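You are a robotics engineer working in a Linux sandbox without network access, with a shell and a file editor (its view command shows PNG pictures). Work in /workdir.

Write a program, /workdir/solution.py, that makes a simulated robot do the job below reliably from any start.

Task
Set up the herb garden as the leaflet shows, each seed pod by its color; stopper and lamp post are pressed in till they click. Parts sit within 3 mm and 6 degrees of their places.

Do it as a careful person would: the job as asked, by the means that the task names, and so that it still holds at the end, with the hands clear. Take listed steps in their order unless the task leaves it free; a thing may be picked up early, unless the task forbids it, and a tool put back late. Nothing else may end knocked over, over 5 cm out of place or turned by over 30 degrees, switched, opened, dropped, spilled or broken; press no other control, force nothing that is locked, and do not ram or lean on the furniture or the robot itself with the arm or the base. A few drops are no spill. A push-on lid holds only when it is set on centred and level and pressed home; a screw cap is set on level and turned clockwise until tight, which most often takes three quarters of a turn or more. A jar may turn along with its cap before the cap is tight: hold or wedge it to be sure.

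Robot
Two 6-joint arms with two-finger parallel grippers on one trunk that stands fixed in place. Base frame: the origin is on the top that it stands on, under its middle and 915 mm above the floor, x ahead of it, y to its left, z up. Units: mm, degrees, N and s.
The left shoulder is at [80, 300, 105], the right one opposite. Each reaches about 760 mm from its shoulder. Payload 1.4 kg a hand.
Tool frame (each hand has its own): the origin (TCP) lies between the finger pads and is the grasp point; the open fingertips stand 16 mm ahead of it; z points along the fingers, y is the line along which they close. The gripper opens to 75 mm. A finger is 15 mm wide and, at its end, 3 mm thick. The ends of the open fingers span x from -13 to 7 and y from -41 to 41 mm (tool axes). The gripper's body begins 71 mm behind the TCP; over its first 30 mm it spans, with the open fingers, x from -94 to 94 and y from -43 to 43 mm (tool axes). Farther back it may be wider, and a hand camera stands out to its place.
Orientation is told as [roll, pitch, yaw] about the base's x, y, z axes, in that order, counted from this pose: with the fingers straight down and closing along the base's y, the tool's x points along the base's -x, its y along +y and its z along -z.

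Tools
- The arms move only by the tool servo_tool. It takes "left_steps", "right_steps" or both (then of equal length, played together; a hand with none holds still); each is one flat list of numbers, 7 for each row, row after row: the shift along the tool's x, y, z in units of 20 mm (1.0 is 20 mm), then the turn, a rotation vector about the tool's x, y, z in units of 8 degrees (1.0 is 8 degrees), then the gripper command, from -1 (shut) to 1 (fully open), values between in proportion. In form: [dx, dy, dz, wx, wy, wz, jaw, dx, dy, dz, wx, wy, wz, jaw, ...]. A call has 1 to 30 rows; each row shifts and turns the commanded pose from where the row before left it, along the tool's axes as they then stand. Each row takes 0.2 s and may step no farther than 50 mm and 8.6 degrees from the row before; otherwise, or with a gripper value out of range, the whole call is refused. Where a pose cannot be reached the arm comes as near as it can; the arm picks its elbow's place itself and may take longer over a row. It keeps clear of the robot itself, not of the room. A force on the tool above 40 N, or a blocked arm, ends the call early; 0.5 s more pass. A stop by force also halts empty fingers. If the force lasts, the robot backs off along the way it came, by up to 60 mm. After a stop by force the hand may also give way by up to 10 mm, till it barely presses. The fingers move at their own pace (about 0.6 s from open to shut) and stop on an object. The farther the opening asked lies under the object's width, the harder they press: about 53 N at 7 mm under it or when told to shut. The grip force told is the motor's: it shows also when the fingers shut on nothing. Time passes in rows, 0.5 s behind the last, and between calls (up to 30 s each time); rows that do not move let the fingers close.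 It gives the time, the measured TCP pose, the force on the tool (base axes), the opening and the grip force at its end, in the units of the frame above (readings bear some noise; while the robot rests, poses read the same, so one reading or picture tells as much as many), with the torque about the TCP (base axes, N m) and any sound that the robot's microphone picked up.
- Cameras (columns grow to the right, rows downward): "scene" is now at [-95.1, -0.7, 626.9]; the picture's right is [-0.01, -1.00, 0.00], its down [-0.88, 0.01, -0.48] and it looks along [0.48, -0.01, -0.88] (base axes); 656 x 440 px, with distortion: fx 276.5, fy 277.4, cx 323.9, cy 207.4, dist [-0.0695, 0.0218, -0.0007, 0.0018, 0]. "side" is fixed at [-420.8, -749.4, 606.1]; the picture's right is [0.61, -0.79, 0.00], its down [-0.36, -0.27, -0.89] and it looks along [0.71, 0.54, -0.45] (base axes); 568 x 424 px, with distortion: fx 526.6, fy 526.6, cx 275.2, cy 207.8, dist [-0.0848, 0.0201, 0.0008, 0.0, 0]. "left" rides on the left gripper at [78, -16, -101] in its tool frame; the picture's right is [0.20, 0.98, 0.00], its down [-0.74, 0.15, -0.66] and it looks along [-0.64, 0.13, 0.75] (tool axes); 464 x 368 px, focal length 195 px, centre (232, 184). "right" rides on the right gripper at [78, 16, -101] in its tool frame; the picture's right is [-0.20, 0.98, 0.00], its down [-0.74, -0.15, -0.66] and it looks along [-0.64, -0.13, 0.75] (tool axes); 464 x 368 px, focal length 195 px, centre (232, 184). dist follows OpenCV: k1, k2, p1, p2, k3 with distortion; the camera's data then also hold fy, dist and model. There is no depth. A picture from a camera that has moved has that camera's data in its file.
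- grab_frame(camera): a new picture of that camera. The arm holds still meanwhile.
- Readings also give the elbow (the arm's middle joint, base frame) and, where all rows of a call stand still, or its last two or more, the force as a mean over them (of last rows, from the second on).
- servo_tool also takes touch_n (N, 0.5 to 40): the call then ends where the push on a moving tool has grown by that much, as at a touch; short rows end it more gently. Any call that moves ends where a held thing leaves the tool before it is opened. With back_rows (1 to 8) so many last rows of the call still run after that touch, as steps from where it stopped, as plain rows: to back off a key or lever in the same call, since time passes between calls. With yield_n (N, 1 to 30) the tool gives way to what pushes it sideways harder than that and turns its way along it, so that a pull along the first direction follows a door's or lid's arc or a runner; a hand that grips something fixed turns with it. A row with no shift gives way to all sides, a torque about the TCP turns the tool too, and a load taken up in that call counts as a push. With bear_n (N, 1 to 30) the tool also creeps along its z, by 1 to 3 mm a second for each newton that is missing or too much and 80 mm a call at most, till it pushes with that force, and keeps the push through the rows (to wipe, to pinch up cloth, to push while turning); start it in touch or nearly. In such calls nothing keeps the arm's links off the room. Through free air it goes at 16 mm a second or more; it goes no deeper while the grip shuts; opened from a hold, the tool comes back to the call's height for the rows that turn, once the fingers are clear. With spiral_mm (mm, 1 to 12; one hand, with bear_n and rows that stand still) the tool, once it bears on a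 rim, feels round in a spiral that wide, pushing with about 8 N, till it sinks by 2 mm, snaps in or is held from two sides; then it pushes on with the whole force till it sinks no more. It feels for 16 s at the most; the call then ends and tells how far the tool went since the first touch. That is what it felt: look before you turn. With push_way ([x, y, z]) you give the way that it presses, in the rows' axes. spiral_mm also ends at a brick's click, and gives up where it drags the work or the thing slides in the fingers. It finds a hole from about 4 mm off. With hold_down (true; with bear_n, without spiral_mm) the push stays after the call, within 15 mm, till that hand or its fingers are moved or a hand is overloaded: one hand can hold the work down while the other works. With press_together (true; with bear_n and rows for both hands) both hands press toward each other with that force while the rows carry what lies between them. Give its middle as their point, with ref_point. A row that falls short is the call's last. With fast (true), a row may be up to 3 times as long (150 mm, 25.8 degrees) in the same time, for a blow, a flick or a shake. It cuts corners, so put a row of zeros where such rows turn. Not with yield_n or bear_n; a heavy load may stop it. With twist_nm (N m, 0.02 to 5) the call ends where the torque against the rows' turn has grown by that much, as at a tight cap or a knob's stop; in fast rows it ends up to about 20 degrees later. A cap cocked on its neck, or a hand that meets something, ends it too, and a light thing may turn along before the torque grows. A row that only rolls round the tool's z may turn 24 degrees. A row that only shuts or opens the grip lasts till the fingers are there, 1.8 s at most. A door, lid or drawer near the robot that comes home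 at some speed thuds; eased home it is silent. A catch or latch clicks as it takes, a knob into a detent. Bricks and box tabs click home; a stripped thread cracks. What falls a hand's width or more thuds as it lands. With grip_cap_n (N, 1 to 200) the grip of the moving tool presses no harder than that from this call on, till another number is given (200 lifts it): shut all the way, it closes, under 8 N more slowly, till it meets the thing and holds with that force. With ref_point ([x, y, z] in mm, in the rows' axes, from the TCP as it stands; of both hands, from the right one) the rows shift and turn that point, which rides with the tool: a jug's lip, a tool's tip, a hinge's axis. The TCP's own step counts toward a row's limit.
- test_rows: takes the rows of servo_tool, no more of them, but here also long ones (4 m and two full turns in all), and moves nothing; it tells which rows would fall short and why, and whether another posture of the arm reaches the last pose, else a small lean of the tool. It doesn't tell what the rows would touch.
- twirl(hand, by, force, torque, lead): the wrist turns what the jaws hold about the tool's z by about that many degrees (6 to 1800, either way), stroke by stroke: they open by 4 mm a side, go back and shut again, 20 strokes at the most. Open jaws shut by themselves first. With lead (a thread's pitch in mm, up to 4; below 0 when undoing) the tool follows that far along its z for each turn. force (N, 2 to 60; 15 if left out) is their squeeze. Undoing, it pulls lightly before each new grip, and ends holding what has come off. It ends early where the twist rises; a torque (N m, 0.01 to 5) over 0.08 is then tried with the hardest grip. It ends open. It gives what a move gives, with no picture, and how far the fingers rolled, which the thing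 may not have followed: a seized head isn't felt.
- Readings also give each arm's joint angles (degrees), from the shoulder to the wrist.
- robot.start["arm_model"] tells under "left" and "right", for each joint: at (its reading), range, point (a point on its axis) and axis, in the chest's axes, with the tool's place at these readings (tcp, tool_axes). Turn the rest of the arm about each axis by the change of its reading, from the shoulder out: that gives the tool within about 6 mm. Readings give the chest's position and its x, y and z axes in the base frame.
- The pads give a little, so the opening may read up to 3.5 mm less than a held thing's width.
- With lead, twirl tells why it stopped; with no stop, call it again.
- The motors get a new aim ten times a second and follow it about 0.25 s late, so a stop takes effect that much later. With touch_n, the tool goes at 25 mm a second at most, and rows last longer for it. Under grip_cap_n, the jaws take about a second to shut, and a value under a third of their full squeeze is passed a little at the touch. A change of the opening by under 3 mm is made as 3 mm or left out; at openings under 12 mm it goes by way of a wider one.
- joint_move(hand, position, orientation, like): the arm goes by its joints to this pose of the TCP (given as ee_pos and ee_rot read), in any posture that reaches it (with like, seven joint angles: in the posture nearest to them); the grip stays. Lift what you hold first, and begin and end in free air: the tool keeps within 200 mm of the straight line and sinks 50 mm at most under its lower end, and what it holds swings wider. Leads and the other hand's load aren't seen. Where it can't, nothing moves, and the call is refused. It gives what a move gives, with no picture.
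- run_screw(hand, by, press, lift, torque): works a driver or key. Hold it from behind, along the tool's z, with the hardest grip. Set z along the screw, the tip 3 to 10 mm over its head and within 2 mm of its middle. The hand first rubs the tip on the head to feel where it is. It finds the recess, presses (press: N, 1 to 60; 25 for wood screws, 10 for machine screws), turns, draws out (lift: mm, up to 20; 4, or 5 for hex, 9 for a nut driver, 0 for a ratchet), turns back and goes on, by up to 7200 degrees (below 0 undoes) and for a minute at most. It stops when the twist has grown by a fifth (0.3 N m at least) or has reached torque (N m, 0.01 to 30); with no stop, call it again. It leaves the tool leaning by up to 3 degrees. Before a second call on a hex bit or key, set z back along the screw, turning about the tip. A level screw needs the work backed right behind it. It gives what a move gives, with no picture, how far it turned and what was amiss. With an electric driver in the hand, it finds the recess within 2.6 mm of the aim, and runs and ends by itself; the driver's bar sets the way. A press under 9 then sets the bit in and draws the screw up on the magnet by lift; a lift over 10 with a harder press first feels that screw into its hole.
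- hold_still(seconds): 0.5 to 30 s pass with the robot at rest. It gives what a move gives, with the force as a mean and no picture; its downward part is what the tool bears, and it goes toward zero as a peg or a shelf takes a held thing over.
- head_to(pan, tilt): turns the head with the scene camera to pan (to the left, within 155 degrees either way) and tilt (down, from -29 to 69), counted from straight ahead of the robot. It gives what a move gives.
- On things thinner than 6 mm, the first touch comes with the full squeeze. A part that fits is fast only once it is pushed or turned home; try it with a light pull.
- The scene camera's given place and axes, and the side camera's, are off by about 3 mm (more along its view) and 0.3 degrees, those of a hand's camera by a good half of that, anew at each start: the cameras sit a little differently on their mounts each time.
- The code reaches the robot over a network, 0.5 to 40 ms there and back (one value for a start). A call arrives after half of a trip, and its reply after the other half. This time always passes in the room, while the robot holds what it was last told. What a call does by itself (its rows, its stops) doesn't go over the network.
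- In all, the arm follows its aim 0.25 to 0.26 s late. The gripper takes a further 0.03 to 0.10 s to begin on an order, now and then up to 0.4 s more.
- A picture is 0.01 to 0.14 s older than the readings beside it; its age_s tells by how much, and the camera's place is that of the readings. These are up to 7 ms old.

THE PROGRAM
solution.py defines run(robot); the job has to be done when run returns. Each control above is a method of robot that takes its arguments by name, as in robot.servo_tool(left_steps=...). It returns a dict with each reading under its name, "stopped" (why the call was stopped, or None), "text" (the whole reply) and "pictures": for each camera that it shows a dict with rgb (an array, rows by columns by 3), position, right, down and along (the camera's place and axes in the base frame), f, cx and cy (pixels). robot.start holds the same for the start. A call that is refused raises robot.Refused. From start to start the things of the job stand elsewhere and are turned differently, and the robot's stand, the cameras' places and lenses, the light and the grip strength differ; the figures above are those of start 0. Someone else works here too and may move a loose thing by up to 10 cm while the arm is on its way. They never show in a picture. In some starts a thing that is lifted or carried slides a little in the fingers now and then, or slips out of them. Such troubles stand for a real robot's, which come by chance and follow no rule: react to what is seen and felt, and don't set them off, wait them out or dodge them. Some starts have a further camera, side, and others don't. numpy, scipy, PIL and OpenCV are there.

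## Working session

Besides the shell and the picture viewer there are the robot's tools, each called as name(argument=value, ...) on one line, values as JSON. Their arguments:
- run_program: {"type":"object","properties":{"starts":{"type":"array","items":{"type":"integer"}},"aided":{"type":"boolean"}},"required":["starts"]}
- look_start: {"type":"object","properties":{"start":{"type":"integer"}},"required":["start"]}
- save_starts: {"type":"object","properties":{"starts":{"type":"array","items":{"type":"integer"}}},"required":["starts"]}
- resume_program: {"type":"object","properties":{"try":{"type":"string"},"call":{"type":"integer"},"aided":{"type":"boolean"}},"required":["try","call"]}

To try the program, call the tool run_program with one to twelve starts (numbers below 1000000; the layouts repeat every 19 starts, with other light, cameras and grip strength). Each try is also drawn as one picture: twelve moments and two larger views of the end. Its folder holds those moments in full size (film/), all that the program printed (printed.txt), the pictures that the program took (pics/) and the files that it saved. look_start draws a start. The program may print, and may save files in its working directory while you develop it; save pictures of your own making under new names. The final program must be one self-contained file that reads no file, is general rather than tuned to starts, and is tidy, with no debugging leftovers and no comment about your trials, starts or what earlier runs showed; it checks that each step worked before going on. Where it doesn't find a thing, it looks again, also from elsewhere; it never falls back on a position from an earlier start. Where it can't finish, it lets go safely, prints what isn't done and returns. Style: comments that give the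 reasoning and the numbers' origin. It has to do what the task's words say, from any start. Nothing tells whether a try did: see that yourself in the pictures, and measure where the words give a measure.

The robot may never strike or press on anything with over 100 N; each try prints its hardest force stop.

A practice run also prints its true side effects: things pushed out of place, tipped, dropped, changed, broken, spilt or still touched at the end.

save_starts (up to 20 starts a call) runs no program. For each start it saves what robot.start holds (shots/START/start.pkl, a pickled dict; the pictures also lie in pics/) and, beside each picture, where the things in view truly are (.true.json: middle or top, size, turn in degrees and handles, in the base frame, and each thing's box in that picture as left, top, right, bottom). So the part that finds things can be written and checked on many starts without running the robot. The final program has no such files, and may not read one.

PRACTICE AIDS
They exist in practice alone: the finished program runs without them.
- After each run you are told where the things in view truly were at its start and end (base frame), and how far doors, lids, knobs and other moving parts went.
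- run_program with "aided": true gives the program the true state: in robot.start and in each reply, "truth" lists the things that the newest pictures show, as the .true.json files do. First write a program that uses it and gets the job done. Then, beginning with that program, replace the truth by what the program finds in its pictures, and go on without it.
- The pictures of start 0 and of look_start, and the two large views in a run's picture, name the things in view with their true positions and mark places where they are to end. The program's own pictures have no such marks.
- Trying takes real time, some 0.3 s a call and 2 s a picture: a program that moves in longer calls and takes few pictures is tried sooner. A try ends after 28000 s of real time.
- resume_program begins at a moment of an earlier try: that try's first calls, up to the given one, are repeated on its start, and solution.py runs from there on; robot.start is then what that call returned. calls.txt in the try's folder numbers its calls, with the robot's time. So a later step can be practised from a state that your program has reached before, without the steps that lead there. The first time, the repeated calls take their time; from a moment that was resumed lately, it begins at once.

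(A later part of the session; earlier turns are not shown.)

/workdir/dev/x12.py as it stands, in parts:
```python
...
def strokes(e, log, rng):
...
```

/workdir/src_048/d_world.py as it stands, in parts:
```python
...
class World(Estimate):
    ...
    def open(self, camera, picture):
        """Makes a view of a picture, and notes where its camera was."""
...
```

run_program(starts=[300,301,302,303,304,305,306,307,308,309,310,311], aided=true)

```text
start 300: the program ran to its end; ended at 1019 s after 519 calls; force stops 0; side effects: garden dome1 is still touched; picture: runs/050_start300/film.png
truly, at the start (base frame, mm): herb garden tank middle [321.0, 32.0, 38.0], turned -102.0 degrees; water pump middle [374.0, 256.0, 32.0], turned -88.0 degrees; pod deck middle [256.0, 351.0, 21.0], turned -88.0 degrees; basil seed pod middle [246.0, -430.0, 33.0], turned -90.0 degrees; clear dome middle [311.0, -311.0, 23.0], turned -90.0 degrees; chili seed pod middle [245.0, -550.0, 33.0], turned -90.0 degrees; clear dome middle [310.0, -371.0, 23.0], turned -90.0 degrees; dill seed pod middle [248.0, -310.0, 33.0], turned -90.0 degrees; clear dome middle [309.0, -431.0, 23.0], turned -90.0 degrees; thyme seed pod middle [247.0, -370.0, 33.0], turned -90.0 degrees; clear dome middle [309.0, -491.0, 23.0], turned -90.0 degrees; mint seed pod middle [246.0, -490.0, 33.0], turned -90.0 degrees; clear dome middle [308.0, -551.0, 23.0], turned -90.0 degrees; orange dipstick middle [368.0, 395.0, 42.0], turned -88.0 degrees; grow lamp hood middle [417.0, -432.0, 26.0], turned -90.0 degrees; teal filler stopper middle [371.0, 331.0, 21.0], turned -88.0 degrees
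truly, at the end (base frame, mm): herb garden tank middle [315.0, 31.0, 38.0], turned -87.0 degrees; water pump middle [374.0, 256.0, 32.0], turned -88.0 degrees; pod deck middle [302.0, 29.0, 78.0], turned -87.0 degrees; basil seed pod middle [268.0, 97.0, 61.0], turned -78.0 degrees; clear dome middle [313.0, -316.0, 23.0], turned -103.0 degrees; chili seed pod middle [271.0, 27.0, 61.0], turned -107.0 degrees; clear dome middle [273.0, 26.0, 105.0], turned 21.0 degrees; dill seed pod middle [248.0, -310.0, 33.0], turned -90.0 degrees; clear dome middle [309.0, -431.0, 23.0], turned -90.0 degrees; thyme seed pod middle [324.0, 75.0, 61.0], turned -70.0 degrees; clear dome middle [309.0, -491.0, 23.0], turned -90.0 degrees; mint seed pod middle [329.0, -14.0, 61.0], turned -64.0 degrees; clear dome middle [308.0, -551.0, 23.0], turned -90.0 degrees; orange dipstick middle [368.0, 395.0, 42.0], turned -88.0 degrees; grow lamp hood middle [417.0, -432.0, 26.0], turned -90.0 degrees; teal filler stopper middle [371.0, 331.0, 21.0], turned -88.0 degrees
calls 519 real 3300 cpu 148

start 301: the program ran to its end; ended at 1045 s after 529 calls; force stops 0; side effects: garden dome0 is still touched; picture: runs/050_start301/film.png
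truly, at the start (base frame, mm): herb garden tank middle [305.0, 48.0, 38.0], turned -91.0 degrees; water pump middle [324.0, 250.0, 32.0], turned -91.0 degrees; pod deck middle [212.0, 352.0, 21.0], turned -91.0 degrees; basil seed pod middle [260.0, -420.0, 33.0], turned -89.0 degrees; clear dome middle [321.0, -299.0, 23.0], turned -89.0 degrees; chili seed pod middle [262.0, -540.0, 33.0], turned -89.0 degrees; clear dome middle [322.0, -359.0, 23.0], turned -89.0 degrees; dill seed pod middle [258.0, -300.0, 33.0], turned -89.0 degrees; clear dome middle [323.0, -419.0, 23.0], turned -89.0 degrees; thyme seed pod middle [259.0, -360.0, 33.0], turned -89.0 degrees; clear dome middle [324.0, -479.0, 23.0], turned -89.0 degrees; mint seed pod middle [261.0, -480.0, 33.0], turned -89.0 degrees; clear dome middle [325.0, -539.0, 23.0], turned -89.0 degrees; orange dipstick middle [327.0, 390.0, 42.0], turned -91.0 degrees; grow lamp hood middle [431.0, -418.0, 26.0], turned -89.0 degrees; teal filler stopper middle [326.0, 325.0, 21.0], turned -91.0 degrees
truly, at the end (base frame, mm): herb garden tank middle [297.0, 42.0, 38.0], turned -81.0 degrees; water pump middle [324.0, 250.0, 32.0], turned -91.0 degrees; pod deck middle [284.0, 39.0, 78.0], turned -81.0 degrees; basil seed pod middle [244.0, 104.0, 61.0], turned -147.0 degrees; clear dome middle [303.0, 86.0, 105.0], turned -48.0 degrees; chili seed pod middle [255.0, 34.0, 61.0], turned -118.0 degrees; clear dome middle [322.0, -359.0, 23.0], turned -89.0 degrees; dill seed pod middle [258.0, -300.0, 33.0], turned -89.0 degrees; clear dome middle [323.0, -419.0, 23.0], turned -89.0 degrees; thyme seed pod middle [302.0, 86.0, 61.0], turned -63.0 degrees; clear dome middle [324.0, -479.0, 23.0], turned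 -89.0 degrees; mint seed pod middle [317.0, -2.0, 61.0], turned 154.0 degrees; clear dome middle [325.0, -539.0, 23.0], turned -89.0 degrees; orange dipstick middle [327.0, 390.0, 42.0], turned -91.0 degrees; grow lamp hood middle [431.0, -418.0, 26.0], turned -89.0 degrees; teal filler stopper middle [326.0, 325.0, 21.0], turned -91.0 degrees
calls 529 real 3303 cpu 157

start 302: the program ran to its end; ended at 1021 s after 516 calls; force stops 0; side effects: garden dome1 is still touched; picture: runs/050_start302/film.png
truly, at the start (base frame, mm): herb garden tank middle [330.0, 44.0, 38.0], turned -86.0 degrees; water pump middle [366.0, 260.0, 32.0], turned -93.0 degrees; pod deck middle [258.0, 366.0, 21.0], turned -93.0 degrees; basil seed pod middle [249.0, -427.0, 33.0], turned -82.0 degrees; clear dome middle [294.0, -299.0, 23.0], turned -82.0 degrees; chili seed pod middle [266.0, -546.0, 33.0], turned -82.0 degrees; clear dome middle [303.0, -359.0, 23.0], turned -82.0 degrees; dill seed pod middle [232.0, -308.0, 33.0], turned -82.0 degrees; clear dome middle [312.0, -418.0, 23.0], turned -82.0 degrees; thyme seed pod middle [241.0, -368.0, 33.0], turned -82.0 degrees; clear dome middle [320.0, -477.0, 23.0], turned -82.0 degrees; mint seed pod middle [258.0, -486.0, 33.0], turned -82.0 degrees; clear dome middle [329.0, -537.0, 23.0], turned -82.0 degrees; orange dipstick middle [374.0, 399.0, 42.0], turned -93.0 degrees; grow lamp hood middle [418.0, -403.0, 26.0], turned -82.0 degrees; teal filler stopper middle [370.0, 334.0, 21.0], turned -93.0 degrees
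truly, at the end (base frame, mm): herb garden tank middle [324.0, 40.0, 38.0], turned -82.0 degrees; water pump middle [366.0, 260.0, 32.0], turned -93.0 degrees; pod deck middle [311.0, 38.0, 78.0], turned -82.0 degrees; basil seed pod middle [272.0, 102.0, 61.0], turned -62.0 degrees; clear dome middle [287.0, -302.0, 23.0], turned -74.0 degrees; chili seed pod middle [281.0, 34.0, 61.0], turned -93.0 degrees; clear dome middle [282.0, 33.0, 104.0], turned -37.0 degrees; dill seed pod middle [232.0, -308.0, 33.0], turned -82.0 degrees; clear dome middle [312.0, -418.0, 23.0], turned -82.0 degrees; thyme seed pod middle [331.0, 86.0, 61.0], turned -74.0 degrees; clear dome middle [320.0, -477.0, 23.0], turned -82.0 degrees; mint seed pod middle [343.0, -3.0, 61.0], turned -77.0 degrees; clear dome middle [329.0, -537.0, 23.0], turned -82.0 degrees; orange dipstick middle [374.0, 399.0, 42.0], turned -93.0 degrees; grow lamp hood middle [418.0, -403.0, 26.0], turned -82.0 degrees; teal filler stopper middle [370.0, 334.0, 21.0], turned -93.0 degrees
calls 516 real 3321 cpu 152

start 303: the program ran to its end; ended at 1018 s after 527 calls; force stops 0; side effects: garden dome0 is still touched; picture: runs/050_start303/film.png
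truly, at the start (base frame, mm): herb garden tank middle [298.0, 46.0, 38.0], turned -97.0 degrees; water pump middle [340.0, 245.0, 32.0], turned -95.0 degrees; pod deck middle [236.0, 355.0, 21.0], turned -95.0 degrees; basil seed pod middle [255.0, -430.0, 33.0], turned -90.0 degrees; clear dome middle [318.0, -310.0, 23.0], turned -90.0 degrees; chili seed pod middle [255.0, -550.0, 33.0], turned -90.0 degrees; clear dome middle [318.0, -370.0, 23.0], turned -90.0 degrees; dill seed pod middle [255.0, -310.0, 33.0], turned -90.0 degrees; clear dome middle [318.0, -430.0, 23.0], turned -90.0 degrees; thyme seed pod middle [255.0, -370.0, 33.0], turned -90.0 degrees; clear dome middle [318.0, -490.0, 23.0], turned -90.0 degrees; mint seed pod middle [255.0, -490.0, 33.0], turned -90.0 degrees; clear dome middle [318.0, -550.0, 23.0], turned -90.0 degrees; orange dipstick middle [353.0, 384.0, 42.0], turned -95.0 degrees; grow lamp hood middle [425.0, -430.0, 26.0], turned -90.0 degrees; teal filler stopper middle [347.0, 319.0, 21.0], turned -95.0 degrees
truly, at the end (base frame, mm): herb garden tank middle [288.0, 41.0, 38.0], turned -83.0 degrees; water pump middle [340.0, 245.0, 32.0], turned -95.0 degrees; pod deck middle [275.0, 38.0, 78.0], turned -83.0 degrees; basil seed pod middle [238.0, 105.0, 61.0], turned -31.0 degrees; clear dome middle [295.0, 87.0, 104.0], turned -50.0 degrees; chili seed pod middle [246.0, 35.0, 61.0], turned -101.0 degrees; clear dome middle [318.0, -370.0, 23.0], turned -90.0 degrees; dill seed pod middle [255.0, -310.0, 33.0], turned -90.0 degrees; clear dome middle [318.0, -430.0, 23.0], turned -90.0 degrees; thyme seed pod middle [295.0, 86.0, 61.0], turned 56.0 degrees; clear dome middle [318.0, -490.0, 23.0], turned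 -90.0 degrees; mint seed pod middle [306.0, -3.0, 61.0], turned -73.0 degrees; clear dome middle [318.0, -550.0, 23.0], turned -90.0 degrees; orange dipstick middle [353.0, 384.0, 42.0], turned -95.0 degrees; grow lamp hood middle [425.0, -430.0, 26.0], turned -90.0 degrees; teal filler stopper middle [347.0, 319.0, 21.0], turned -95.0 degrees
Trouble with the deck: it slipped out of the fingers
calls 527 real 3304 cpu 145

start 304: the program ran to its end; ended at 988 s after 495 calls; force stops 0; side effects: garden dome1 is still touched; picture: runs/050_start304/film.png
truly, at the start (base frame, mm): herb garden tank middle [320.0, 60.0, 38.0], turned -88.0 degrees; water pump middle [352.0, 261.0, 32.0], turned -96.0 degrees; pod deck middle [248.0, 371.0, 21.0], turned -96.0 degrees; basil seed pod middle [262.0, -426.0, 33.0], turned -87.0 degrees; clear dome middle [319.0, -303.0, 23.0], turned -87.0 degrees; chili seed pod middle [268.0, -546.0, 33.0], turned -87.0 degrees; clear dome middle [322.0, -363.0, 23.0], turned -87.0 degrees; dill seed pod middle [256.0, -307.0, 33.0], turned -87.0 degrees; clear dome middle [325.0, -423.0, 23.0], turned -87.0 degrees; thyme seed pod middle [259.0, -366.0, 33.0], turned -87.0 degrees; clear dome middle [328.0, -483.0, 23.0], turned -87.0 degrees; mint seed pod middle [265.0, -486.0, 33.0], turned -87.0 degrees; clear dome middle [331.0, -543.0, 23.0], turned -87.0 degrees; orange dipstick middle [366.0, 400.0, 42.0], turned -96.0 degrees; grow lamp hood middle [432.0, -418.0, 26.0], turned -87.0 degrees; teal filler stopper middle [359.0, 335.0, 21.0], turned -96.0 degrees
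truly, at the end (base frame, mm): herb garden tank middle [314.0, 57.0, 38.0], turned -77.0 degrees; water pump middle [352.0, 261.0, 32.0], turned -96.0 degrees; pod deck middle [302.0, 53.0, 78.0], turned -77.0 degrees; basil seed pod middle [258.0, 115.0, 61.0], turned -15.0 degrees; clear dome middle [325.0, -306.0, 23.0], turned -88.0 degrees; chili seed pod middle [273.0, 46.0, 61.0], turned -57.0 degrees; clear dome middle [274.0, 47.0, 106.0], turned 10.0 degrees; dill seed pod middle [256.0, -306.0, 33.0], turned -87.0 degrees; clear dome middle [325.0, -423.0, 23.0], turned -87.0 degrees; thyme seed pod middle [317.0, 102.0, 61.0], turned -71.0 degrees; clear dome middle [328.0, -483.0, 23.0], turned -87.0 degrees; mint seed pod middle [336.0, 15.0, 61.0], turned -71.0 degrees; clear dome middle [331.0, -543.0, 23.0], turned -87.0 degrees; orange dipstick middle [366.0, 400.0, 42.0], turned -96.0 degrees; grow lamp hood middle [432.0, -418.0, 26.0], turned -87.0 degrees; teal filler stopper middle [359.0, 335.0, 21.0], turned -96.0 degrees
calls 495 real 3315 cpu 143

start 305: the program ran to its end; ended at 1032 s after 514 calls; force stops 0; side effects: garden dome1 is still touched; picture: runs/050_start305/film.png
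truly, at the start (base frame, mm): herb garden tank middle [315.0, 49.0, 38.0], turned -92.0 degrees; water pump middle [379.0, 249.0, 32.0], turned -89.0 degrees; pod deck middle [263.0, 347.0, 21.0], turned -89.0 degrees; basil seed pod middle [250.0, -423.0, 33.0], turned -93.0 degrees; clear dome middle [319.0, -306.0, 23.0], turned -93.0 degrees; chili seed pod middle [243.0, -543.0, 33.0], turned -93.0 degrees; clear dome middle [315.0, -366.0, 23.0], turned -93.0 degrees; dill seed pod middle [256.0, -303.0, 33.0], turned -93.0 degrees; clear dome middle [312.0, -426.0, 23.0], turned -93.0 degrees; thyme seed pod middle [253.0, -363.0, 33.0], turned -93.0 degrees; clear dome middle [309.0, -486.0, 23.0], turned -93.0 degrees; mint seed pod middle [246.0, -483.0, 33.0], turned -93.0 degrees; clear dome middle [306.0, -546.0, 23.0], turned -93.0 degrees; orange dipstick middle [376.0, 389.0, 42.0], turned -89.0 degrees; grow lamp hood middle [420.0, -432.0, 26.0], turned -93.0 degrees; teal filler stopper middle [378.0, 324.0, 21.0], turned -89.0 degrees
truly, at the end (base frame, mm): herb garden tank middle [307.0, 47.0, 38.0], turned -85.0 degrees; water pump middle [379.0, 249.0, 32.0], turned -89.0 degrees; pod deck middle [294.0, 45.0, 78.0], turned -85.0 degrees; basil seed pod middle [258.0, 113.0, 61.0], turned -107.0 degrees; clear dome middle [315.0, -307.0, 23.0], turned -93.0 degrees; chili seed pod middle [264.0, 41.0, 61.0], turned -93.0 degrees; clear dome middle [264.0, 42.0, 103.0], turned -43.0 degrees; dill seed pod middle [256.0, -303.0, 33.0], turned -93.0 degrees; clear dome middle [312.0, -426.0, 23.0], turned -93.0 degrees; thyme seed pod middle [316.0, 92.0, 61.0], turned -75.0 degrees; clear dome middle [309.0, -486.0, 23.0], turned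 -93.0 degrees; mint seed pod middle [324.0, 2.0, 61.0], turned -71.0 degrees; clear dome middle [306.0, -546.0, 23.0], turned -93.0 degrees; orange dipstick middle [376.0, 389.0, 42.0], turned -89.0 degrees; grow lamp hood middle [420.0, -432.0, 26.0], turned -93.0 degrees; teal filler stopper middle [378.0, 324.0, 21.0], turned -89.0 degrees
calls 514 real 3307 cpu 145

start 306: the program ran to its end; ended at 1046 s after 531 calls; force stops 0; side effects: garden dome0 is still touched; picture: runs/050_start306/film.png
truly, at the start (base frame, mm): herb garden tank middle [305.0, 37.0, 38.0], turned -101.0 degrees; water pump middle [310.0, 249.0, 32.0], turned -101.0 degrees; pod deck middle [217.0, 368.0, 21.0], turned -101.0 degrees; basil seed pod middle [246.0, -432.0, 33.0], turned -85.0 degrees; clear dome middle [297.0, -307.0, 23.0], turned -85.0 degrees; chili seed pod middle [257.0, -552.0, 33.0], turned -85.0 degrees; clear dome middle [303.0, -367.0, 23.0], turned -85.0 degrees; dill seed pod middle [235.0, -313.0, 33.0], turned -85.0 degrees; clear dome middle [308.0, -426.0, 23.0], turned -85.0 degrees; thyme seed pod middle [240.0, -372.0, 33.0], turned -85.0 degrees; clear dome middle [314.0, -486.0, 23.0], turned -85.0 degrees; mint seed pod middle [251.0, -492.0, 33.0], turned -85.0 degrees; clear dome middle [320.0, -546.0, 23.0], turned -85.0 degrees; orange dipstick middle [336.0, 386.0, 42.0], turned -101.0 degrees; grow lamp hood middle [416.0, -416.0, 26.0], turned -85.0 degrees; teal filler stopper middle [324.0, 322.0, 21.0], turned -101.0 degrees
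truly, at the end (base frame, mm): herb garden tank middle [300.0, 34.0, 38.0], turned -86.0 degrees; water pump middle [310.0, 249.0, 32.0], turned -101.0 degrees; pod deck middle [288.0, 32.0, 78.0], turned -86.0 degrees; basil seed pod middle [253.0, 99.0, 61.0], turned -86.0 degrees; clear dome middle [310.0, 79.0, 104.0], turned -69.0 degrees; chili seed pod middle [259.0, 30.0, 61.0], turned -84.0 degrees; clear dome middle [303.0, -367.0, 23.0], turned -85.0 degrees; dill seed pod middle [235.0, -313.0, 33.0], turned -85.0 degrees; clear dome middle [308.0, -426.0, 23.0], turned -85.0 degrees; thyme seed pod middle [311.0, 80.0, 61.0], turned -92.0 degrees; clear dome middle [314.0, -486.0, 23.0], turned -85.0 degrees; mint seed pod middle [318.0, -10.0, 61.0], turned -86.0 degrees; clear dome middle [320.0, -546.0, 23.0], turned -85.0 degrees; orange dipstick middle [336.0, 386.0, 42.0], turned -101.0 degrees; grow lamp hood middle [416.0, -416.0, 26.0], turned -85.0 degrees; teal filler stopper middle [324.0, 322.0, 21.0], turned -101.0 degrees
calls 531 real 3317 cpu 148

start 307: the program ran to its end; ended at 1000 s after 501 calls; force stops 0; side effects: garden dome0 is still touched; picture: runs/050_start307/film.png
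truly, at the start (base frame, mm): herb garden tank middle [322.0, 39.0, 38.0], turned -80.0 degrees; water pump middle [335.0, 252.0, 32.0], turned -94.0 degrees; pod deck middle [228.0, 360.0, 21.0], turned -94.0 degrees; basil seed pod middle [245.0, -433.0, 33.0], turned -87.0 degrees; clear dome middle [302.0, -310.0, 23.0], turned -87.0 degrees; chili seed pod middle [250.0, -553.0, 33.0], turned -87.0 degrees; clear dome middle [305.0, -370.0, 23.0], turned -87.0 degrees; dill seed pod middle [239.0, -313.0, 33.0], turned -87.0 degrees; clear dome middle [308.0, -430.0, 23.0], turned -87.0 degrees; thyme seed pod middle [242.0, -373.0, 33.0], turned -87.0 degrees; clear dome middle [311.0, -490.0, 23.0], turned -87.0 degrees; mint seed pod middle [248.0, -493.0, 33.0], turned -87.0 degrees; clear dome middle [313.0, -550.0, 23.0], turned -87.0 degrees; orange dipstick middle [345.0, 392.0, 42.0], turned -94.0 degrees; grow lamp hood middle [415.0, -425.0, 26.0], turned -87.0 degrees; teal filler stopper middle [340.0, 327.0, 21.0], turned -94.0 degrees
truly, at the end (base frame, mm): herb garden tank middle [322.0, 39.0, 38.0], turned -80.0 degrees; water pump middle [335.0, 252.0, 32.0], turned -94.0 degrees; pod deck middle [310.0, 36.0, 78.0], turned -80.0 degrees; basil seed pod middle [268.0, 99.0, 61.0], turned -85.0 degrees; clear dome middle [281.0, 30.0, 104.0], turned -30.0 degrees; chili seed pod middle [281.0, 31.0, 61.0], turned -90.0 degrees; clear dome middle [241.0, -357.0, 23.0], turned -87.0 degrees; dill seed pod middle [239.0, -313.0, 33.0], turned -87.0 degrees; clear dome middle [308.0, -430.0, 23.0], turned -87.0 degrees; thyme seed pod middle [327.0, 84.0, 61.0], turned -100.0 degrees; clear dome middle [311.0, -490.0, 23.0], turned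 -87.0 degrees; mint seed pod middle [343.0, -5.0, 61.0], turned -81.0 degrees; clear dome middle [313.0, -550.0, 23.0], turned -87.0 degrees; orange dipstick middle [345.0, 392.0, 42.0], turned -94.0 degrees; grow lamp hood middle [415.0, -425.0, 26.0], turned -87.0 degrees; teal filler stopper middle [340.0, 327.0, 21.0], turned -94.0 degrees
calls 501 real 3300 cpu 144

start 308: the program ran to its end; ended at 1043 s after 510 calls; force stops 0; side effects: garden dome0 is still touched; picture: runs/050_start308/film.png
truly, at the start (base frame, mm): herb garden tank middle [314.0, 45.0, 38.0], turned -90.0 degrees; water pump middle [375.0, 249.0, 32.0], turned -91.0 degrees; pod deck middle [263.0, 352.0, 21.0], turned -91.0 degrees; basil seed pod middle [245.0, -413.0, 33.0], turned -91.0 degrees; clear dome middle [310.0, -295.0, 23.0], turned -91.0 degrees; chili seed pod middle [243.0, -533.0, 33.0], turned -91.0 degrees; clear dome middle [309.0, -355.0, 23.0], turned -91.0 degrees; dill seed pod middle [247.0, -293.0, 33.0], turned -91.0 degrees; clear dome middle [308.0, -415.0, 23.0], turned -91.0 degrees; thyme seed pod middle [246.0, -353.0, 33.0], turned -91.0 degrees; clear dome middle [307.0, -475.0, 23.0], turned -91.0 degrees; mint seed pod middle [244.0, -473.0, 33.0], turned -91.0 degrees; clear dome middle [306.0, -535.0, 23.0], turned -91.0 degrees; orange dipstick middle [378.0, 389.0, 42.0], turned -91.0 degrees; grow lamp hood middle [416.0, -416.0, 26.0], turned -91.0 degrees; teal filler stopper middle [377.0, 324.0, 21.0], turned -91.0 degrees
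truly, at the end (base frame, mm): herb garden tank middle [310.0, 46.0, 38.0], turned -81.0 degrees; water pump middle [375.0, 249.0, 32.0], turned -91.0 degrees; pod deck middle [297.0, 43.0, 78.0], turned -81.0 degrees; basil seed pod middle [256.0, 108.0, 61.0], turned -94.0 degrees; clear dome middle [268.0, 36.0, 104.0], turned -65.0 degrees; chili seed pod middle [268.0, 38.0, 61.0], turned -73.0 degrees; clear dome middle [243.0, -354.0, 23.0], turned -94.0 degrees; dill seed pod middle [247.0, -293.0, 33.0], turned -91.0 degrees; clear dome middle [308.0, -415.0, 23.0], turned -91.0 degrees; thyme seed pod middle [316.0, 91.0, 61.0], turned -106.0 degrees; clear dome middle [307.0, -475.0, 23.0], turned -91.0 degrees; mint seed pod middle [200.0, -100.0, 17.0], turned 82.0 degrees; clear dome middle [306.0, -535.0, 23.0], turned -91.0 degrees; orange dipstick middle [378.0, 389.0, 42.0], turned -91.0 degrees; grow lamp hood middle [416.0, -416.0, 26.0], turned -91.0 degrees; teal filler stopper middle [377.0, 324.0, 21.0], turned -91.0 degrees
calls 510 real 3313 cpu 151

start 309: the program ran to its end; ended at 1048 s after 534 calls; force stops 0; side effects: garden dome1 is still touched; picture: runs/050_start309/film.png
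truly, at the start (base frame, mm): herb garden tank middle [307.0, 27.0, 38.0], turned -109.0 degrees; water pump middle [378.0, 258.0, 32.0], turned -88.0 degrees; pod deck middle [260.0, 354.0, 21.0], turned -88.0 degrees; basil seed pod middle [238.0, -413.0, 33.0], turned -91.0 degrees; clear dome middle [304.0, -295.0, 23.0], turned -91.0 degrees; chili seed pod middle [236.0, -533.0, 33.0], turned -91.0 degrees; clear dome middle [303.0, -355.0, 23.0], turned -91.0 degrees; dill seed pod middle [241.0, -293.0, 33.0], turned -91.0 degrees; clear dome middle [301.0, -415.0, 23.0], turned -91.0 degrees; thyme seed pod middle [240.0, -353.0, 33.0], turned -91.0 degrees; clear dome middle [300.0, -475.0, 23.0], turned -91.0 degrees; mint seed pod middle [237.0, -473.0, 33.0], turned -91.0 degrees; clear dome middle [299.0, -534.0, 23.0], turned -91.0 degrees; orange dipstick middle [373.0, 398.0, 42.0], turned -88.0 degrees; grow lamp hood middle [409.0, -417.0, 26.0], turned -91.0 degrees; teal filler stopper middle [375.0, 333.0, 21.0], turned -88.0 degrees
truly, at the end (base frame, mm): herb garden tank middle [301.0, 27.0, 38.0], turned -88.0 degrees; water pump middle [378.0, 258.0, 32.0], turned -88.0 degrees; pod deck middle [289.0, 26.0, 78.0], turned -88.0 degrees; basil seed pod middle [257.0, 94.0, 61.0], turned -99.0 degrees; clear dome middle [301.0, -293.0, 23.0], turned -92.0 degrees; chili seed pod middle [259.0, 25.0, 61.0], turned -78.0 degrees; clear dome middle [261.0, 25.0, 108.0], turned -33.0 degrees; dill seed pod middle [241.0, -293.0, 33.0], turned -91.0 degrees; clear dome middle [301.0, -415.0, 23.0], turned -91.0 degrees; thyme seed pod middle [313.0, 72.0, 61.0], turned -75.0 degrees; clear dome middle [300.0, -475.0, 23.0], turned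 -91.0 degrees; mint seed pod middle [316.0, -18.0, 61.0], turned -99.0 degrees; clear dome middle [299.0, -534.0, 23.0], turned -91.0 degrees; orange dipstick middle [373.0, 398.0, 42.0], turned -88.0 degrees; grow lamp hood middle [409.0, -417.0, 26.0], turned -91.0 degrees; teal filler stopper middle [375.0, 333.0, 21.0], turned -88.0 degrees
calls 534 real 3302 cpu 146

start 310: the program ran to its end; ended at 1011 s after 506 calls; force stops 0; side effects: garden dome0 is still touched; picture: runs/050_start310/film.png
truly, at the start (base frame, mm): herb garden tank middle [307.0, 50.0, 38.0], turned -93.0 degrees; water pump middle [361.0, 255.0, 32.0], turned -95.0 degrees; pod deck middle [256.0, 364.0, 21.0], turned -95.0 degrees; basil seed pod middle [234.0, -423.0, 33.0], turned -91.0 degrees; clear dome middle [298.0, -303.0, 23.0], turned -91.0 degrees; chili seed pod middle [232.0, -543.0, 33.0], turned -91.0 degrees; clear dome middle [297.0, -363.0, 23.0], turned -91.0 degrees; dill seed pod middle [235.0, -303.0, 33.0], turned -91.0 degrees; clear dome middle [297.0, -423.0, 23.0], turned -91.0 degrees; thyme seed pod middle [234.0, -363.0, 33.0], turned -91.0 degrees; clear dome middle [296.0, -483.0, 23.0], turned -91.0 degrees; mint seed pod middle [233.0, -483.0, 33.0], turned -91.0 degrees; clear dome middle [295.0, -543.0, 23.0], turned -91.0 degrees; orange dipstick middle [373.0, 394.0, 42.0], turned -95.0 degrees; grow lamp hood middle [404.0, -425.0, 26.0], turned -91.0 degrees; teal filler stopper middle [368.0, 330.0, 21.0], turned -95.0 degrees
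truly, at the end (base frame, mm): herb garden tank middle [300.0, 45.0, 38.0], turned -82.0 degrees; water pump middle [361.0, 255.0, 32.0], turned -95.0 degrees; pod deck middle [287.0, 42.0, 78.0], turned -82.0 degrees; basil seed pod middle [247.0, 107.0, 61.0], turned -73.0 degrees; clear dome middle [304.0, 88.0, 101.0], turned -26.0 degrees; chili seed pod middle [257.0, 39.0, 61.0], turned -88.0 degrees; clear dome middle [297.0, -363.0, 23.0], turned -91.0 degrees; dill seed pod middle [235.0, -303.0, 33.0], turned -91.0 degrees; clear dome middle [297.0, -423.0, 23.0], turned -91.0 degrees; thyme seed pod middle [305.0, 90.0, 61.0], turned -52.0 degrees; clear dome middle [296.0, -483.0, 23.0], turned -91.0 degrees; mint seed pod middle [319.0, 2.0, 61.0], turned -70.0 degrees; clear dome middle [295.0, -543.0, 23.0], turned -91.0 degrees; orange dipstick middle [373.0, 394.0, 42.0], turned -95.0 degrees; grow lamp hood middle [404.0, -425.0, 26.0], turned -91.0 degrees; teal filler stopper middle [368.0, 330.0, 21.0], turned -95.0 degrees
calls 506 real 3331 cpu 145

start 311: the program ran to its end; ended at 1034 s after 510 calls; force stops 0; side effects: garden dome1 is still touched; picture: runs/050_start311/film.png
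truly, at the start (base frame, mm): herb garden tank middle [335.0, 35.0, 38.0], turned -92.0 degrees; water pump middle [352.0, 241.0, 32.0], turned -98.0 degrees; pod deck middle [253.0, 356.0, 21.0], turned -98.0 degrees; basil seed pod middle [231.0, -418.0, 33.0], turned -92.0 degrees; clear dome middle [298.0, -300.0, 23.0], turned -92.0 degrees; chili seed pod middle [226.0, -537.0, 33.0], turned -92.0 degrees; clear dome middle [296.0, -360.0, 23.0], turned -92.0 degrees; dill seed pod middle [235.0, -298.0, 33.0], turned -92.0 degrees; clear dome middle [294.0, -420.0, 23.0], turned -92.0 degrees; thyme seed pod middle [233.0, -358.0, 33.0], turned -92.0 degrees; clear dome middle [291.0, -480.0, 23.0], turned -92.0 degrees; mint seed pod middle [228.0, -477.0, 33.0], turned -92.0 degrees; clear dome middle [289.0, -540.0, 23.0], turned -92.0 degrees; orange dipstick middle [372.0, 379.0, 42.0], turned -98.0 degrees; grow lamp hood middle [401.0, -424.0, 26.0], turned -92.0 degrees; teal filler stopper middle [363.0, 315.0, 21.0], turned -98.0 degrees
truly, at the end (base frame, mm): herb garden tank middle [327.0, 32.0, 38.0], turned -86.0 degrees; water pump middle [352.0, 241.0, 32.0], turned -98.0 degrees; pod deck middle [314.0, 32.0, 78.0], turned -87.0 degrees; basil seed pod middle [280.0, 99.0, 61.0], turned -91.0 degrees; clear dome middle [296.0, -306.0, 23.0], turned -92.0 degrees; chili seed pod middle [284.0, 30.0, 61.0], turned -74.0 degrees; clear dome middle [282.0, 29.0, 101.0], turned 13.0 degrees; dill seed pod middle [235.0, -298.0, 33.0], turned -92.0 degrees; clear dome middle [294.0, -420.0, 23.0], turned -92.0 degrees; thyme seed pod middle [338.0, 78.0, 61.0], turned -51.0 degrees; clear dome middle [291.0, -480.0, 23.0], turned -92.0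 degrees; mint seed pod middle [342.0, -11.0, 61.0], turned -77.0 degrees; clear dome middle [289.0, -540.0, 23.0], turned -92.0 degrees; orange dipstick middle [372.0, 379.0, 42.0], turned -98.0 degrees; grow lamp hood middle [401.0, -424.0, 26.0], turned -92.0 degrees; teal filler stopper middle [363.0, 315.0, 21.0], turned -98.0 degrees
calls 510 real 3312 cpu 148
```

```bash
cd /workdir && cat > dev/t92.py <<'E'
import json,glob,sys,numpy as np,collections
R=[]
for run in sys.argv[1:]:
  for f in sorted(glob.glob('runs/%s_start*/strokes.txt'%run)):
    for l in open(f):
        r=json.loads(l); r['f']=f.split('/')[1]; R.append(r)
print(len(R), 'troubles', [(r['f'],r['pod'],r['trouble'],r['n']) for r in R if 'trouble' in r])
S=[r for r in R if 'trouble' not in r]
def j(r): return r['others']>12 or not r['ok']
def table(name,key):
    print('--',name)
    c=collections.defaultdict(list)
    for r in S: c[key(r)].append(r)
    for k in sorted(c): print(k, len(c[k]), 'jolts',sum(map(j,c[k])), 'small',sum(2<r['others']<=12 for r in c[k]), 'own>8',sum(abs(r['own'])>8 for r in c[k]))
table('rel mod 90',lambda r: r['rel']%90)
table('rel mod 30',lambda r: r['rel']%30)
table('rel mod 45',lambda r: r['rel']%45)
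table('rel mod 22.5',lambda r: r['rel']%22.5)
table('rel',lambda r: r['rel']%360)
table('tilt',lambda r:r['tilt']);table('speed',lambda r:r['speed']);table('pod',lambda r:r['pod']);table('run',lambda r:r['f'])
for r in S:
    if j(r): print(r['f'][-3:],r['pod'],r['rel'],r['after'],r['spin'],r['tilt'],r['speed'],r['off'],r['low'],r['ok'],r['own'],r['others'],r['t'],np.round(r['d'],1),r['n'])
E
python dev/t92.py 050
```

```text
725 troubles []
-- rel mod 90
0.0 53 jolts 2 small 2 own>8 1
7.5 53 jolts 3 small 1 own>8 0
15.0 61 jolts 4 small 4 own>8 3
22.5 57 jolts 1 small 1 own>8 5
30.0 64 jolts 1 small 5 own>8 2
37.5 72 jolts 5 small 2 own>8 6
45.0 71 jolts 3 small 0 own>8 4
52.5 64 jolts 1 small 3 own>8 4
60.0 65 jolts 3 small 1 own>8 1
67.5 59 jolts 2 small 0 own>8 1
75.0 55 jolts 1 small 4 own>8 1
82.5 51 jolts 2 small 0 own>8 3
-- rel mod 30
0.0 182 jolts 6 small 8 own>8 4
7.5 184 jolts 10 small 3 own>8 7
15.0 187 jolts 8 small 8 own>8 8
22.5 172 jolts 4 small 4 own>8 12
-- rel mod 45
0.0 124 jolts 5 small 2 own>8 5
7.5 117 jolts 4 small 4 own>8 4
15.0 126 jolts 7 small 5 own>8 4
22.5 116 jolts 3 small 1 own>8 6
30.0 119 jolts 2 small 9 own>8 3
37.5 123 jolts 7 small 2 own>8 9
-- rel mod 22.5
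0.0 240 jolts 8 small 3 own>8 11
7.5 236 jolts 6 small 13 own>8 7
15.0 249 jolts 14 small 7 own>8 13
-- rel
0.0 21 jolts 1 small 0 own>8 1
7.5 33 jolts 2 small 0 own>8 0
15.0 48 jolts 3 small 2 own>8 2
22.5 51 jolts 1 small 0 own>8 4
30.0 61 jolts 1 small 5 own>8 2
37.5 68 jolts 4 small 2 own>8 5
45.0 69 jolts 3 small 0 own>8 4
52.5 62 jolts 1 small 3 own>8 4
60.0 63 jolts 2 small 1 own>8 0
67.5 58 jolts 2 small 0 own>8 1
75.0 50 jolts 1 small 4 own>8 1
82.5 39 jolts 1 small 0 own>8 3
90.0 31 jolts 1 small 2 own>8 0
97.5 18 jolts 1 small 1 own>8 0
105.0 10 jolts 1 small 2 own>8 1
112.5 3 jolts 0 small 1 own>8 0
120.0 1 jolts 0 small 0 own>8 0
127.5 2 jolts 0 small 0 own>8 0
135.0 1 jolts 0 small 0 own>8 0
255.0 1 jolts 0 small 0 own>8 0
262.5 2 jolts 0 small 0 own>8 0
270.0 1 jolts 0 small 0 own>8 0
277.5 2 jolts 0 small 0 own>8 0
285.0 3 jolts 0 small 0 own>8 0
292.5 3 jolts 0 small 0 own>8 1
300.0 2 jolts 0 small 0 own>8 0
307.5 2 jolts 1 small 0 own>8 1
315.0 1 jolts 0 small 0 own>8 0
322.5 2 jolts 0 small 0 own>8 0
330.0 2 jolts 1 small 0 own>8 1
337.5 1 jolts 0 small 0 own>8 0
345.0 4 jolts 0 small 0 own>8 0
352.5 10 jolts 1 small 0 own>8 0
-- tilt
0 497 jolts 18 small 16 own>8 18
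4 228 jolts 10 small 7 own>8 13
-- speed
1.5 485 jolts 17 small 17 own>8 17
4.0 240 jolts 11 small 6 own>8 14
-- pod
purple 516 jolts 24 small 15 own>8 25
red 209 jolts 4 small 8 own>8 6
-- run
050_start300 59 jolts 1 small 0 own>8 1
050_start301 67 jolts 9 small 4 own>8 5
050_start302 57 jolts 2 small 1 own>8 0
050_start303 63 jolts 4 small 3 own>8 5
050_start304 57 jolts 2 small 2 own>8 2
050_start305 58 jolts 1 small 5 own>8 4
050_start306 66 jolts 0 small 3 own>8 0
050_start307 61 jolts 0 small 0 own>8 2
050_start308 57 jolts 5 small 0 own>8 2
050_start309 60 jolts 1 small 1 own>8 2
050_start310 60 jolts 2 small 2 own>8 5
050_start311 60 jolts 1 small 2 own>8 3
300 purple 37.5 35.0 47.0 4 4.0 [-1.0, 0.1, 8.4, 3.6, 2.0, -0.1] [-0.4, 0.3, 4.9, 3.7, 1.7, -0.1] True 2.0 51.0 4 [ 2.  0. 44.] 219
301 purple 15.0 9.0 29.5 0 1.5 [1.0, 0.0, 4.7, 0.1, -0.2, 0.0] [0.0, -0.3, 1.4, -0.0, 0.1, 0.0] True 6.0 67.0 1 [-1.  0. 44.] 219
301 purple 0.0 -2.0 23.5 0 4.0 [-0.5, 0.9, 9.6, 0.3, 0.0, -0.0] [-0.1, -0.3, 1.5, 0.0, -0.1, 0.0] True 2.0 69.0 2 [ 0. -3. 43.] 326
301 purple 15.0 19.0 41.0 4 1.5 [0.7, -0.5, 9.9, 1.2, 3.5, -0.0] [0.1, -0.3, 0.9, 1.2, 3.9, -0.0] True -5.0 14.0 3 [ 1.  0. 44.] 336
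301 purple 45.0 67.0 70.5 0 1.5 [-0.8, 0.3, 8.6, 0.2, 0.1, -0.0] [0.1, 1.1, 0.9, 0.2, -0.2, 0.0] True -23.0 57.0 1 [-1. -2. 43.] 352
301 purple 75.0 62.0 78.5 4 1.5 [0.6, -0.4, 11.0, 4.0, -0.2, 0.0] [0.3, -0.3, 2.7, 4.1, -0.1, 0.0] True 13.0 82.0 4 [ 1.  1. 46.] 357
301 purple 22.5 13.0 29.5 0 4.0 [-0.8, -1.1, 7.3, -0.3, 0.0, 0.0] [-0.0, 0.9, 1.0, 0.3, -0.1, 0.0] True 9.0 53.0 2 [-1. -1. 43.] 399
301 purple 7.5 1.0 24.0 0 4.0 [-0.6, -0.7, 8.4, -0.1, 0.1, 0.0] [-0.2, -0.5, 3.4, 0.0, -0.1, 0.0] True 7.0 33.0 2 [ 1.  1. 44.] 405
301 purple -7.5 -2.0 15.5 4 1.5 [0.3, -1.2, 8.2, -3.5, -2.1, -0.1] [0.8, -0.4, 5.5, -3.4, -2.2, -0.1] True -6.0 31.0 5 [-1. -1. 43.] 411
301 purple 7.5 5.0 25.5 4 4.0 [0.2, 0.4, 10.0, -2.6, -3.0, -0.1] [-0.3, 0.0, 1.2, -2.7, -2.9, -0.1] True 2.0 16.0 5 [-1.  1. 42.] 426
302 purple 45.0 37.0 53.0 0 1.5 [0.9, -0.1, 4.8, -0.1, -0.1, -0.0] [0.6, 0.2, 4.7, -0.1, -0.5, -0.0] True 8.0 21.0 0 [-1. -2. 44.] 284
302 purple 15.0 19.0 32.5 0 4.0 [0.2, 0.1, 9.3, 0.0, -0.2, 0.0] [-0.6, -0.3, 4.3, 0.1, -0.5, 0.0] True -4.0 13.0 2 [-2. -2. 43.] 303
303 purple 45.0 32.0 37.0 4 1.5 [-0.2, 1.1, 9.5, 4.1, 0.2, -0.0] [0.6, -0.1, 1.2, 3.8, 0.1, -0.0] True 13.0 15.0 4 [ 0. -1. 44.] 198
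303 purple 30.0 35.0 65.5 0 1.5 [0.1, 0.7, 8.9, -0.0, 0.4, 0.0] [0.6, -0.4, 2.3, -0.1, 0.2, 0.0] True -5.0 46.0 1 [-3. -3. 44.] 363
303 purple -30.0 -59.0 30.0 4 4.0 [0.0, -0.5, 8.6, -2.9, -2.7, -0.1] [1.1, 0.1, 3.7, -2.8, -3.0, -0.1] True 29.0 72.0 4 [-2. -2. 43.] 436
303 purple -52.5 -81.0 36.5 0 4.0 [0.6, 1.1, 10.3, 0.1, -0.2, 0.0] [-0.0, 0.6, 3.9, -0.0, -0.3, -0.0] True 28.0 34.0 1 [ 0.  0. 43.] 443
304 purple 67.5 69.0 76.5 0 4.0 [-0.4, 0.1, 9.6, -0.0, 0.0, 0.0] [0.4, -0.5, 1.2, -0.1, -0.1, -0.0] True -2.0 18.0 3 [ 0.  1. 42.] 205
304 red 37.5 24.0 40.0 0 1.5 [0.3, 0.7, 8.3, 0.0, 0.3, -0.0] [0.5, 0.2, 1.2, 0.0, -0.0, 0.0] True 13.0 52.0 1 [ 0.  0. 40.] 353
305 red 105.0 102.0 93.5 0 1.5 [-1.1, 0.8, 5.9, 0.2, 0.1, -0.0] [-0.4, -0.1, 1.7, -0.1, -0.1, -0.0] True 3.0 32.0 1 [-2. -3. 45.] 371
308 purple 60.0 57.0 48.0 0 1.5 [0.7, 0.1, 6.3, -0.1, 0.2, 0.0] [-0.2, 0.6, -0.1, 0.1, 0.2, -0.0] True 3.0 20.0 2 [-2. -3. 44.] 322
308 purple 67.5 73.0 58.5 0 1.5 [-1.0, -0.9, 6.8, -0.1, 0.5, 0.0] [-0.9, 0.1, -0.4, 0.0, 0.1, -0.0] True -6.0 38.0 3 [ 0.  0. 45.] 327
308 purple 82.5 76.0 68.0 4 1.5 [-0.2, 0.8, 6.2, -3.5, 1.7, 0.1] [-0.1, 0.1, 1.5, -3.6, 1.8, 0.1] True 7.0 27.0 4 [ 0.  0. 47.] 332
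308 purple 37.5 52.0 28.0 0 1.5 [-1.4, 0.1, 7.6, 0.0, 0.1, -0.0] [0.1, 0.6, 2.6, 0.0, -0.1, 0.0] True -14.0 53.0 3 [-1.  0. 48.] 390
308 purple 37.5 33.0 14.5 0 1.5 [0.6, -0.4, 9.8, -0.3, 0.3, 0.0] [1.0, 0.3, 0.5, -0.1, 0.2, 0.0] True -2.0 134.0 9 [-2. -1. 45.] 400
309 red 97.5 96.0 105.5 0 4.0 [1.1, -0.4, 9.8, -0.2, 0.0, 0.0] [0.6, 0.3, 2.3, -0.1, 0.1, 0.0] True 2.0 19.0 2 [ 2.  4. 49.] 495
310 purple 52.5 55.0 68.0 4 4.0 [-2.8, 1.4, 6.8, 3.7, 2.8, -0.1] [0.1, 0.6, 6.2, 3.4, 1.6, -0.0] True -2.0 36.0 3 [-2. -2. 44.] 254
310 purple 60.0 66.0 66.5 4 1.5 [-0.4, 0.5, 6.0, 3.1, 3.2, -0.1] [0.3, -0.2, 1.1, 2.8, 2.8, -0.1] True -5.0 26.0 4 [ 1.  0. 48.] 472
311 red 90.0 98.0 110.5 0 1.5 [-1.7, 2.2, 9.9, -0.0, 0.1, 0.0] [-0.9, 0.8, 3.4, -0.1, 0.0, 0.0] True -8.0 18.0 0 [-2. -5. 41.] 492
```

```bash
cd /workdir && cat dev/hook.py && cat dev/t87.py && cat dev/t91.py && ls runs/050_start301 | head -20 && cat dev/lk.py
```

```text
# ---- development hook (not part of the final program)
import io as _io, zlib as _zl, pickle as _pickle, time as _time, os as _os, traceback as _tb
np.set_printoptions(precision=1, suppress=True, linewidth=170)
_out = None
def tilt_of(pose): return np.degrees(np.arccos(np.clip(pose[2, 2], -1, 1)))
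def note(*a, force=None):
    if force:
        s, r = force; s.force = np.array(r.get(s.side + '_mean force', r[s.side + '_contact_force'])); return
    print(*a, file=_out, flush=True)
class _Pk(_pickle.Pickler):
    def persistent_id(s, o):
        if o is REC: return 'robot'
        if isinstance(o, type) and o.__name__ in globals() and globals()[o.__name__] is o and o.__module__ == Gardener.__module__: return 'c:' + o.__name__
        if isinstance(o, Node) and 0: return None
        if isinstance(o, Step): return 'p:%d' % STEPS.index(o)
        if type(o) is list and len(o) and type(o[0]) is Block: return 's:' + next(k for k, v in SHAPES.items() if v is o)
    def reducer_override(s, o):
        if type(o).__module__ == Gardener.__module__ and type(o).__name__ in ('Gardener', 'Arm', 'World', 'Node', 'Joints', 'Thing'):
            return object.__new__, (type(o),), o.__dict__
        return NotImplemented
class _Un(_pickle.Unpickler):
    def persistent_load(s, p): return REC if p == 'robot' else globals()[p[2:]] if p[0] == 'c' else STEPS[int(p[2:])] if p[0] == 'p' else SHAPES[p[2:]]
def checkpoint(g, tag=None):
    n = BASE + REC.n
    try:
        with open('state_%d.pkl' % n, 'wb') as f: _Pk(f).dump(g)
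    except Exception as e: note('no checkpoint', e)
    note('## call', n, 't %.0f' % (_time.time() - T0))
    if STOP is not None and len(g.done) >= STOP: raise SystemExit
class _Rec:
    def __init__(s, robot):
        s.r = robot; s.start = robot.start; s.Refused = robot.Refused; s.n = 0; s.truth = None
    def __getattr__(s, name):
        def call(**k):
            s.n += 1
            r = getattr(s.r, name)(**k); s.last = r
            if name == 'grab_frame': s.truth = r.get('truth'); s.tn = s.n
            extra = [l for l in r['text'].split('\n') if not l.startswith(('t:', 'left_', 'right_', 'chest', 'head pan', 'left joints', 'right joints')) and l]
            if extra and name != 'grab_frame': note('      text:', ' | '.join(extra)[:400])
            return r
        return call
_look = Gardener.look
def _seen(g, camera, *a, **k):
    n = BASE + REC.n + 1; _os.makedirs('lk', exist_ok=True)
    b = _io.BytesIO(); _Pk(b).dump(g)
    v = _look(g, camera, *a, **k)
    p = dict(REC.last['pictures'][camera]); p['rgb'] = cv2.imencode('.jpg', p['rgb'], [cv2.IMWRITE_JPEG_QUALITY, 96, cv2.IMWRITE_JPEG_SAMPLING_FACTOR, cv2.IMWRITE_JPEG_SAMPLING_FACTOR_444])[1]
    px = np.vstack([np.zeros((0, 2))] + [g.world.outline(v, t).pixels for t in g.world.known]).astype(np.float32)
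    with open('lk/%d.pkl' % n, 'wb') as f: _pickle.dump((_zl.compress(b.getvalue(), 3), camera, p, REC.truth, px), f)
    REC.view = v
    note('   look %d %s' % (n, camera), ' '.join('%s %.2f' % (t.name.split()[0], s) for t, (s, w) in v.fits.items() if s < .25 and w > 25 or t.parent in g.world.hands.values()), '| all %.2f' % (sum(s * w for s, w in v.fits.values()) / max(1, sum(w for s, w in v.fits.values()))))
    return v
Gardener.look = _seen
_run = run
def run(robot):
    global _out, REC, T0, BASE
    _out = open('out.txt', 'w'); REC = _Rec(robot); T0 = _time.time(); c = _time.process_time(); BASE = 0
    try:
        if RESUME and robot.start['t'] > 1:
            BASE = int(RESUME.split('_')[-1][:-4]); g = _Un(open(RESUME, 'rb')).load()
            globals().get('FIX', id)(g)
            work(g)
        else: _run(REC)
    except SystemExit: pass
    except Exception: note(_tb.format_exc()); print(_tb.format_exc()[-400:])
    finally: print('calls', REC.n, 'real %.0f cpu %.0f' % (_time.time() - T0, _time.process_time() - c))

def _show(e, tag):
    extra = ''
    if REC.truth and REC.n == REC.tn:
        t = [x for x in REC.truth if e.part.name.split()[-1] in x['name']]
        t = min(t, key=lambda x: length(np.array(x['centre']) - e.part.place), default=None)
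        if t: extra = 'TRUE %s z%d t%d y%d' % (t['centre'][:2], t['foot_top_z'][0], t['tilt'], t['yaw'] + 90)
    if tag in ('released', 'UNSEEN'): extra += ' sc%.2f' % REC.view.score(e.part)
    note('  ', tag, e.offset, e.arm.force, extra)
Errand.show = _show
# jolts: yaw jumps of seated pods between looks, by phase
import glob,pickle,re,numpy as np,collections,sys
wrap=lambda a:(a+180)%360-180
ev=[];cnt=collections.Counter();big=collections.Counter()
for d in sorted(sum((glob.glob('/workdir/runs/%s*'%r) for r in sys.argv[1:]),[])):
    L=open(d+'/out.txt').read().split('\n'); cur=None; last={}; tags=[]; lines=[]; lastn=0
    for l in L:
        s=l.split()
        if l.startswith('=='): cur=' '.join(s[1:3])
        if not s: continue
        if s[0]=='look':
            n=int(s[1]); truth=pickle.load(open('%s/lk/%d.pkl'%(d,n),'rb'))[3] or []
            now={t['name'].split()[0]:t['yaw'] for t in truth if 'seed' in t['name'] and t['centre'][2] in(60,61) and t['centre'][1]>-200}
            deck=[t['yaw'] for t in truth if 'deck' in t['name']]
            if deck:
                now={k:v-deck[0] for k,v in now.items()}
                ch={k:round(wrap(now[k]-last[k][0])) for k in now if k in last and last[k][1]==lastn}
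                kind=('pod' if cur and cur.endswith('pod') else cur and cur.split()[0],'+'.join(dict.fromkeys(t for t in tags if t not in('glide','weigh','plan','watch','text:','##','==','poll','in','way'))))
                if ch:
                    cnt[kind]+=1
                    if sum(abs(v)>5 for v in ch.values())>=2 or max(map(abs,ch.values()))>25:
                        big[kind]+=1; ev.append((d[-12:],n,cur,kind[1],ch,[x.strip()[:70] for x in lines if x.split()[0] in('IN','hangs','BLOCKED')]))
                for k in now: last[k]=(now[k],n)
                lastn=n; tags=[]; lines=[]
        else: tags.append(s[0]); lines.append(l)
for k,v in big.most_common(): print(v,'/',cnt[k],k)
for e in ev:
    if 'dome' in e[2]: print(*e)
# per held entry of a dome into a pod: relative yaw, jolt
import glob,pickle,re,numpy as np,sys,collections
wrap=lambda a:(a+180)%360-180
name={'green':'basil','red':'chili','yellow':'dill','purple':'thyme','blue':'mint'}
rows=[]
for d in sorted(sum((glob.glob('/workdir/runs/%s*'%r) for r in sys.argv[1:]),[])):
    L=open(d+'/out.txt').read().split('\n'); cur=''; a=0
    for l in L:
        s=l.split()
        if not s: continue
        if l.startswith('=='): cur=s; a=0
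        if cur[1:2]!=['dome']: continue
        if s[0]=='look': n=int(s[1])
        if s[0]=='seen': a=n
        if s[0] in('polled','released','UNSEEN','BLOCKED') and a and n>a:
            T=[pickle.load(open('%s/lk/%d.pkl'%(d,k),'rb'))[3] for k in(a,n)]; a=0
            P=[{t['name'].split()[0]:t for t in x if 'seed' in t['name']} for x in T]
            own=name[cur[2]]
            if own not in P[0]: continue
            D=min((t for t in T[0] if 'dome' in t['name']),key=lambda t:np.hypot(*(np.array(t['centre'][:2])-P[0][own]['centre'][:2])))
            if D['tilt']>10: continue
            sp=sum(abs(wrap(P[1][k]['yaw']-P[0][k]['yaw'])) for k in P[0] if k in P[1] and k!=own)
            o=abs(wrap(P[1][own]['yaw']-P[0][own]['yaw'])) if own in P[1] else 0
            rows.append((wrap(D['yaw']-P[0][own]['yaw']),sp,o,own,D['yaw'],d))
pickle.dump(rows,open('/workdir/dev/t91.pkl','wb'))
c=collections.defaultdict(lambda:[0,0])
for y,sp,o,own,dy,d in rows:
    k=c[(own,int(round(y/15)*15))]; k[0]+=1; k[1]+=sp>12
for own in name.values(): print(own,{k[1]:'%d/%d'%(v[1],v[0]) for k,v in sorted(c.items()) if k[0]==own})
print(sorted((int(y),own[0],int(sp)) for y,sp,o,own,dy,d in rows if sp>12))
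h=collections.Counter(int(y) for y,*_ in rows); print(sorted(h.items()))
calls.txt
film
film.png
lk
out.txt
pics
printed.txt
solution.py
strokes.txt
# loads today's sources and the dumped looks
import sys,glob,pickle,types,re,numpy as np,cv2
def module():
    src=''.join(open(f).read() for f in sorted(glob.glob('/workdir/src/[a-z]_*.py')))+open('/workdir/dev/hook.py').read()
    m=types.ModuleType('<run_path>'); sys.modules['<run_path>']=m; exec(compile(src,'src','exec'),m.__dict__); m.REC=None; m._out=sys.stdout
    return m
m=module()
def files(run): return sorted(glob.glob('/workdir/runs/%s*/lk/*.pkl'%run),key=lambda f:(f.split('/')[3],int(f.split('/')[-1][:-4])))
def load(f):
    if ':' in f: r,c=f.split(':'); f=glob.glob('/workdir/runs/%s*/lk/%s.pkl'%(r,c))[0]
    with open(f,'rb') as h:
        z,cam,pic,truth,px=pickle.load(h)
    import io,zlib
    g=m._Un(io.BytesIO(zlib.decompress(z))).load(); pic['rgb']=cv2.imdecode(pic['rgb'],1)
    return g,cam,pic,truth
def overlay(g,v,k=3):
    im=cv2.resize(v.rgb[:,:,::-1],None,fx=k,fy=k,interpolation=cv2.INTER_CUBIC)
    for t in g.world.known:
        for u in g.world.outline(v,t).pixels: cv2.circle(im,tuple(np.round(((u+.5)*k-.5)*16).astype(int)),14,(255,0,255),-1,cv2.LINE_AA,4)
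    return im if v.name=='scene' else im[::-1,::-1].copy()
```

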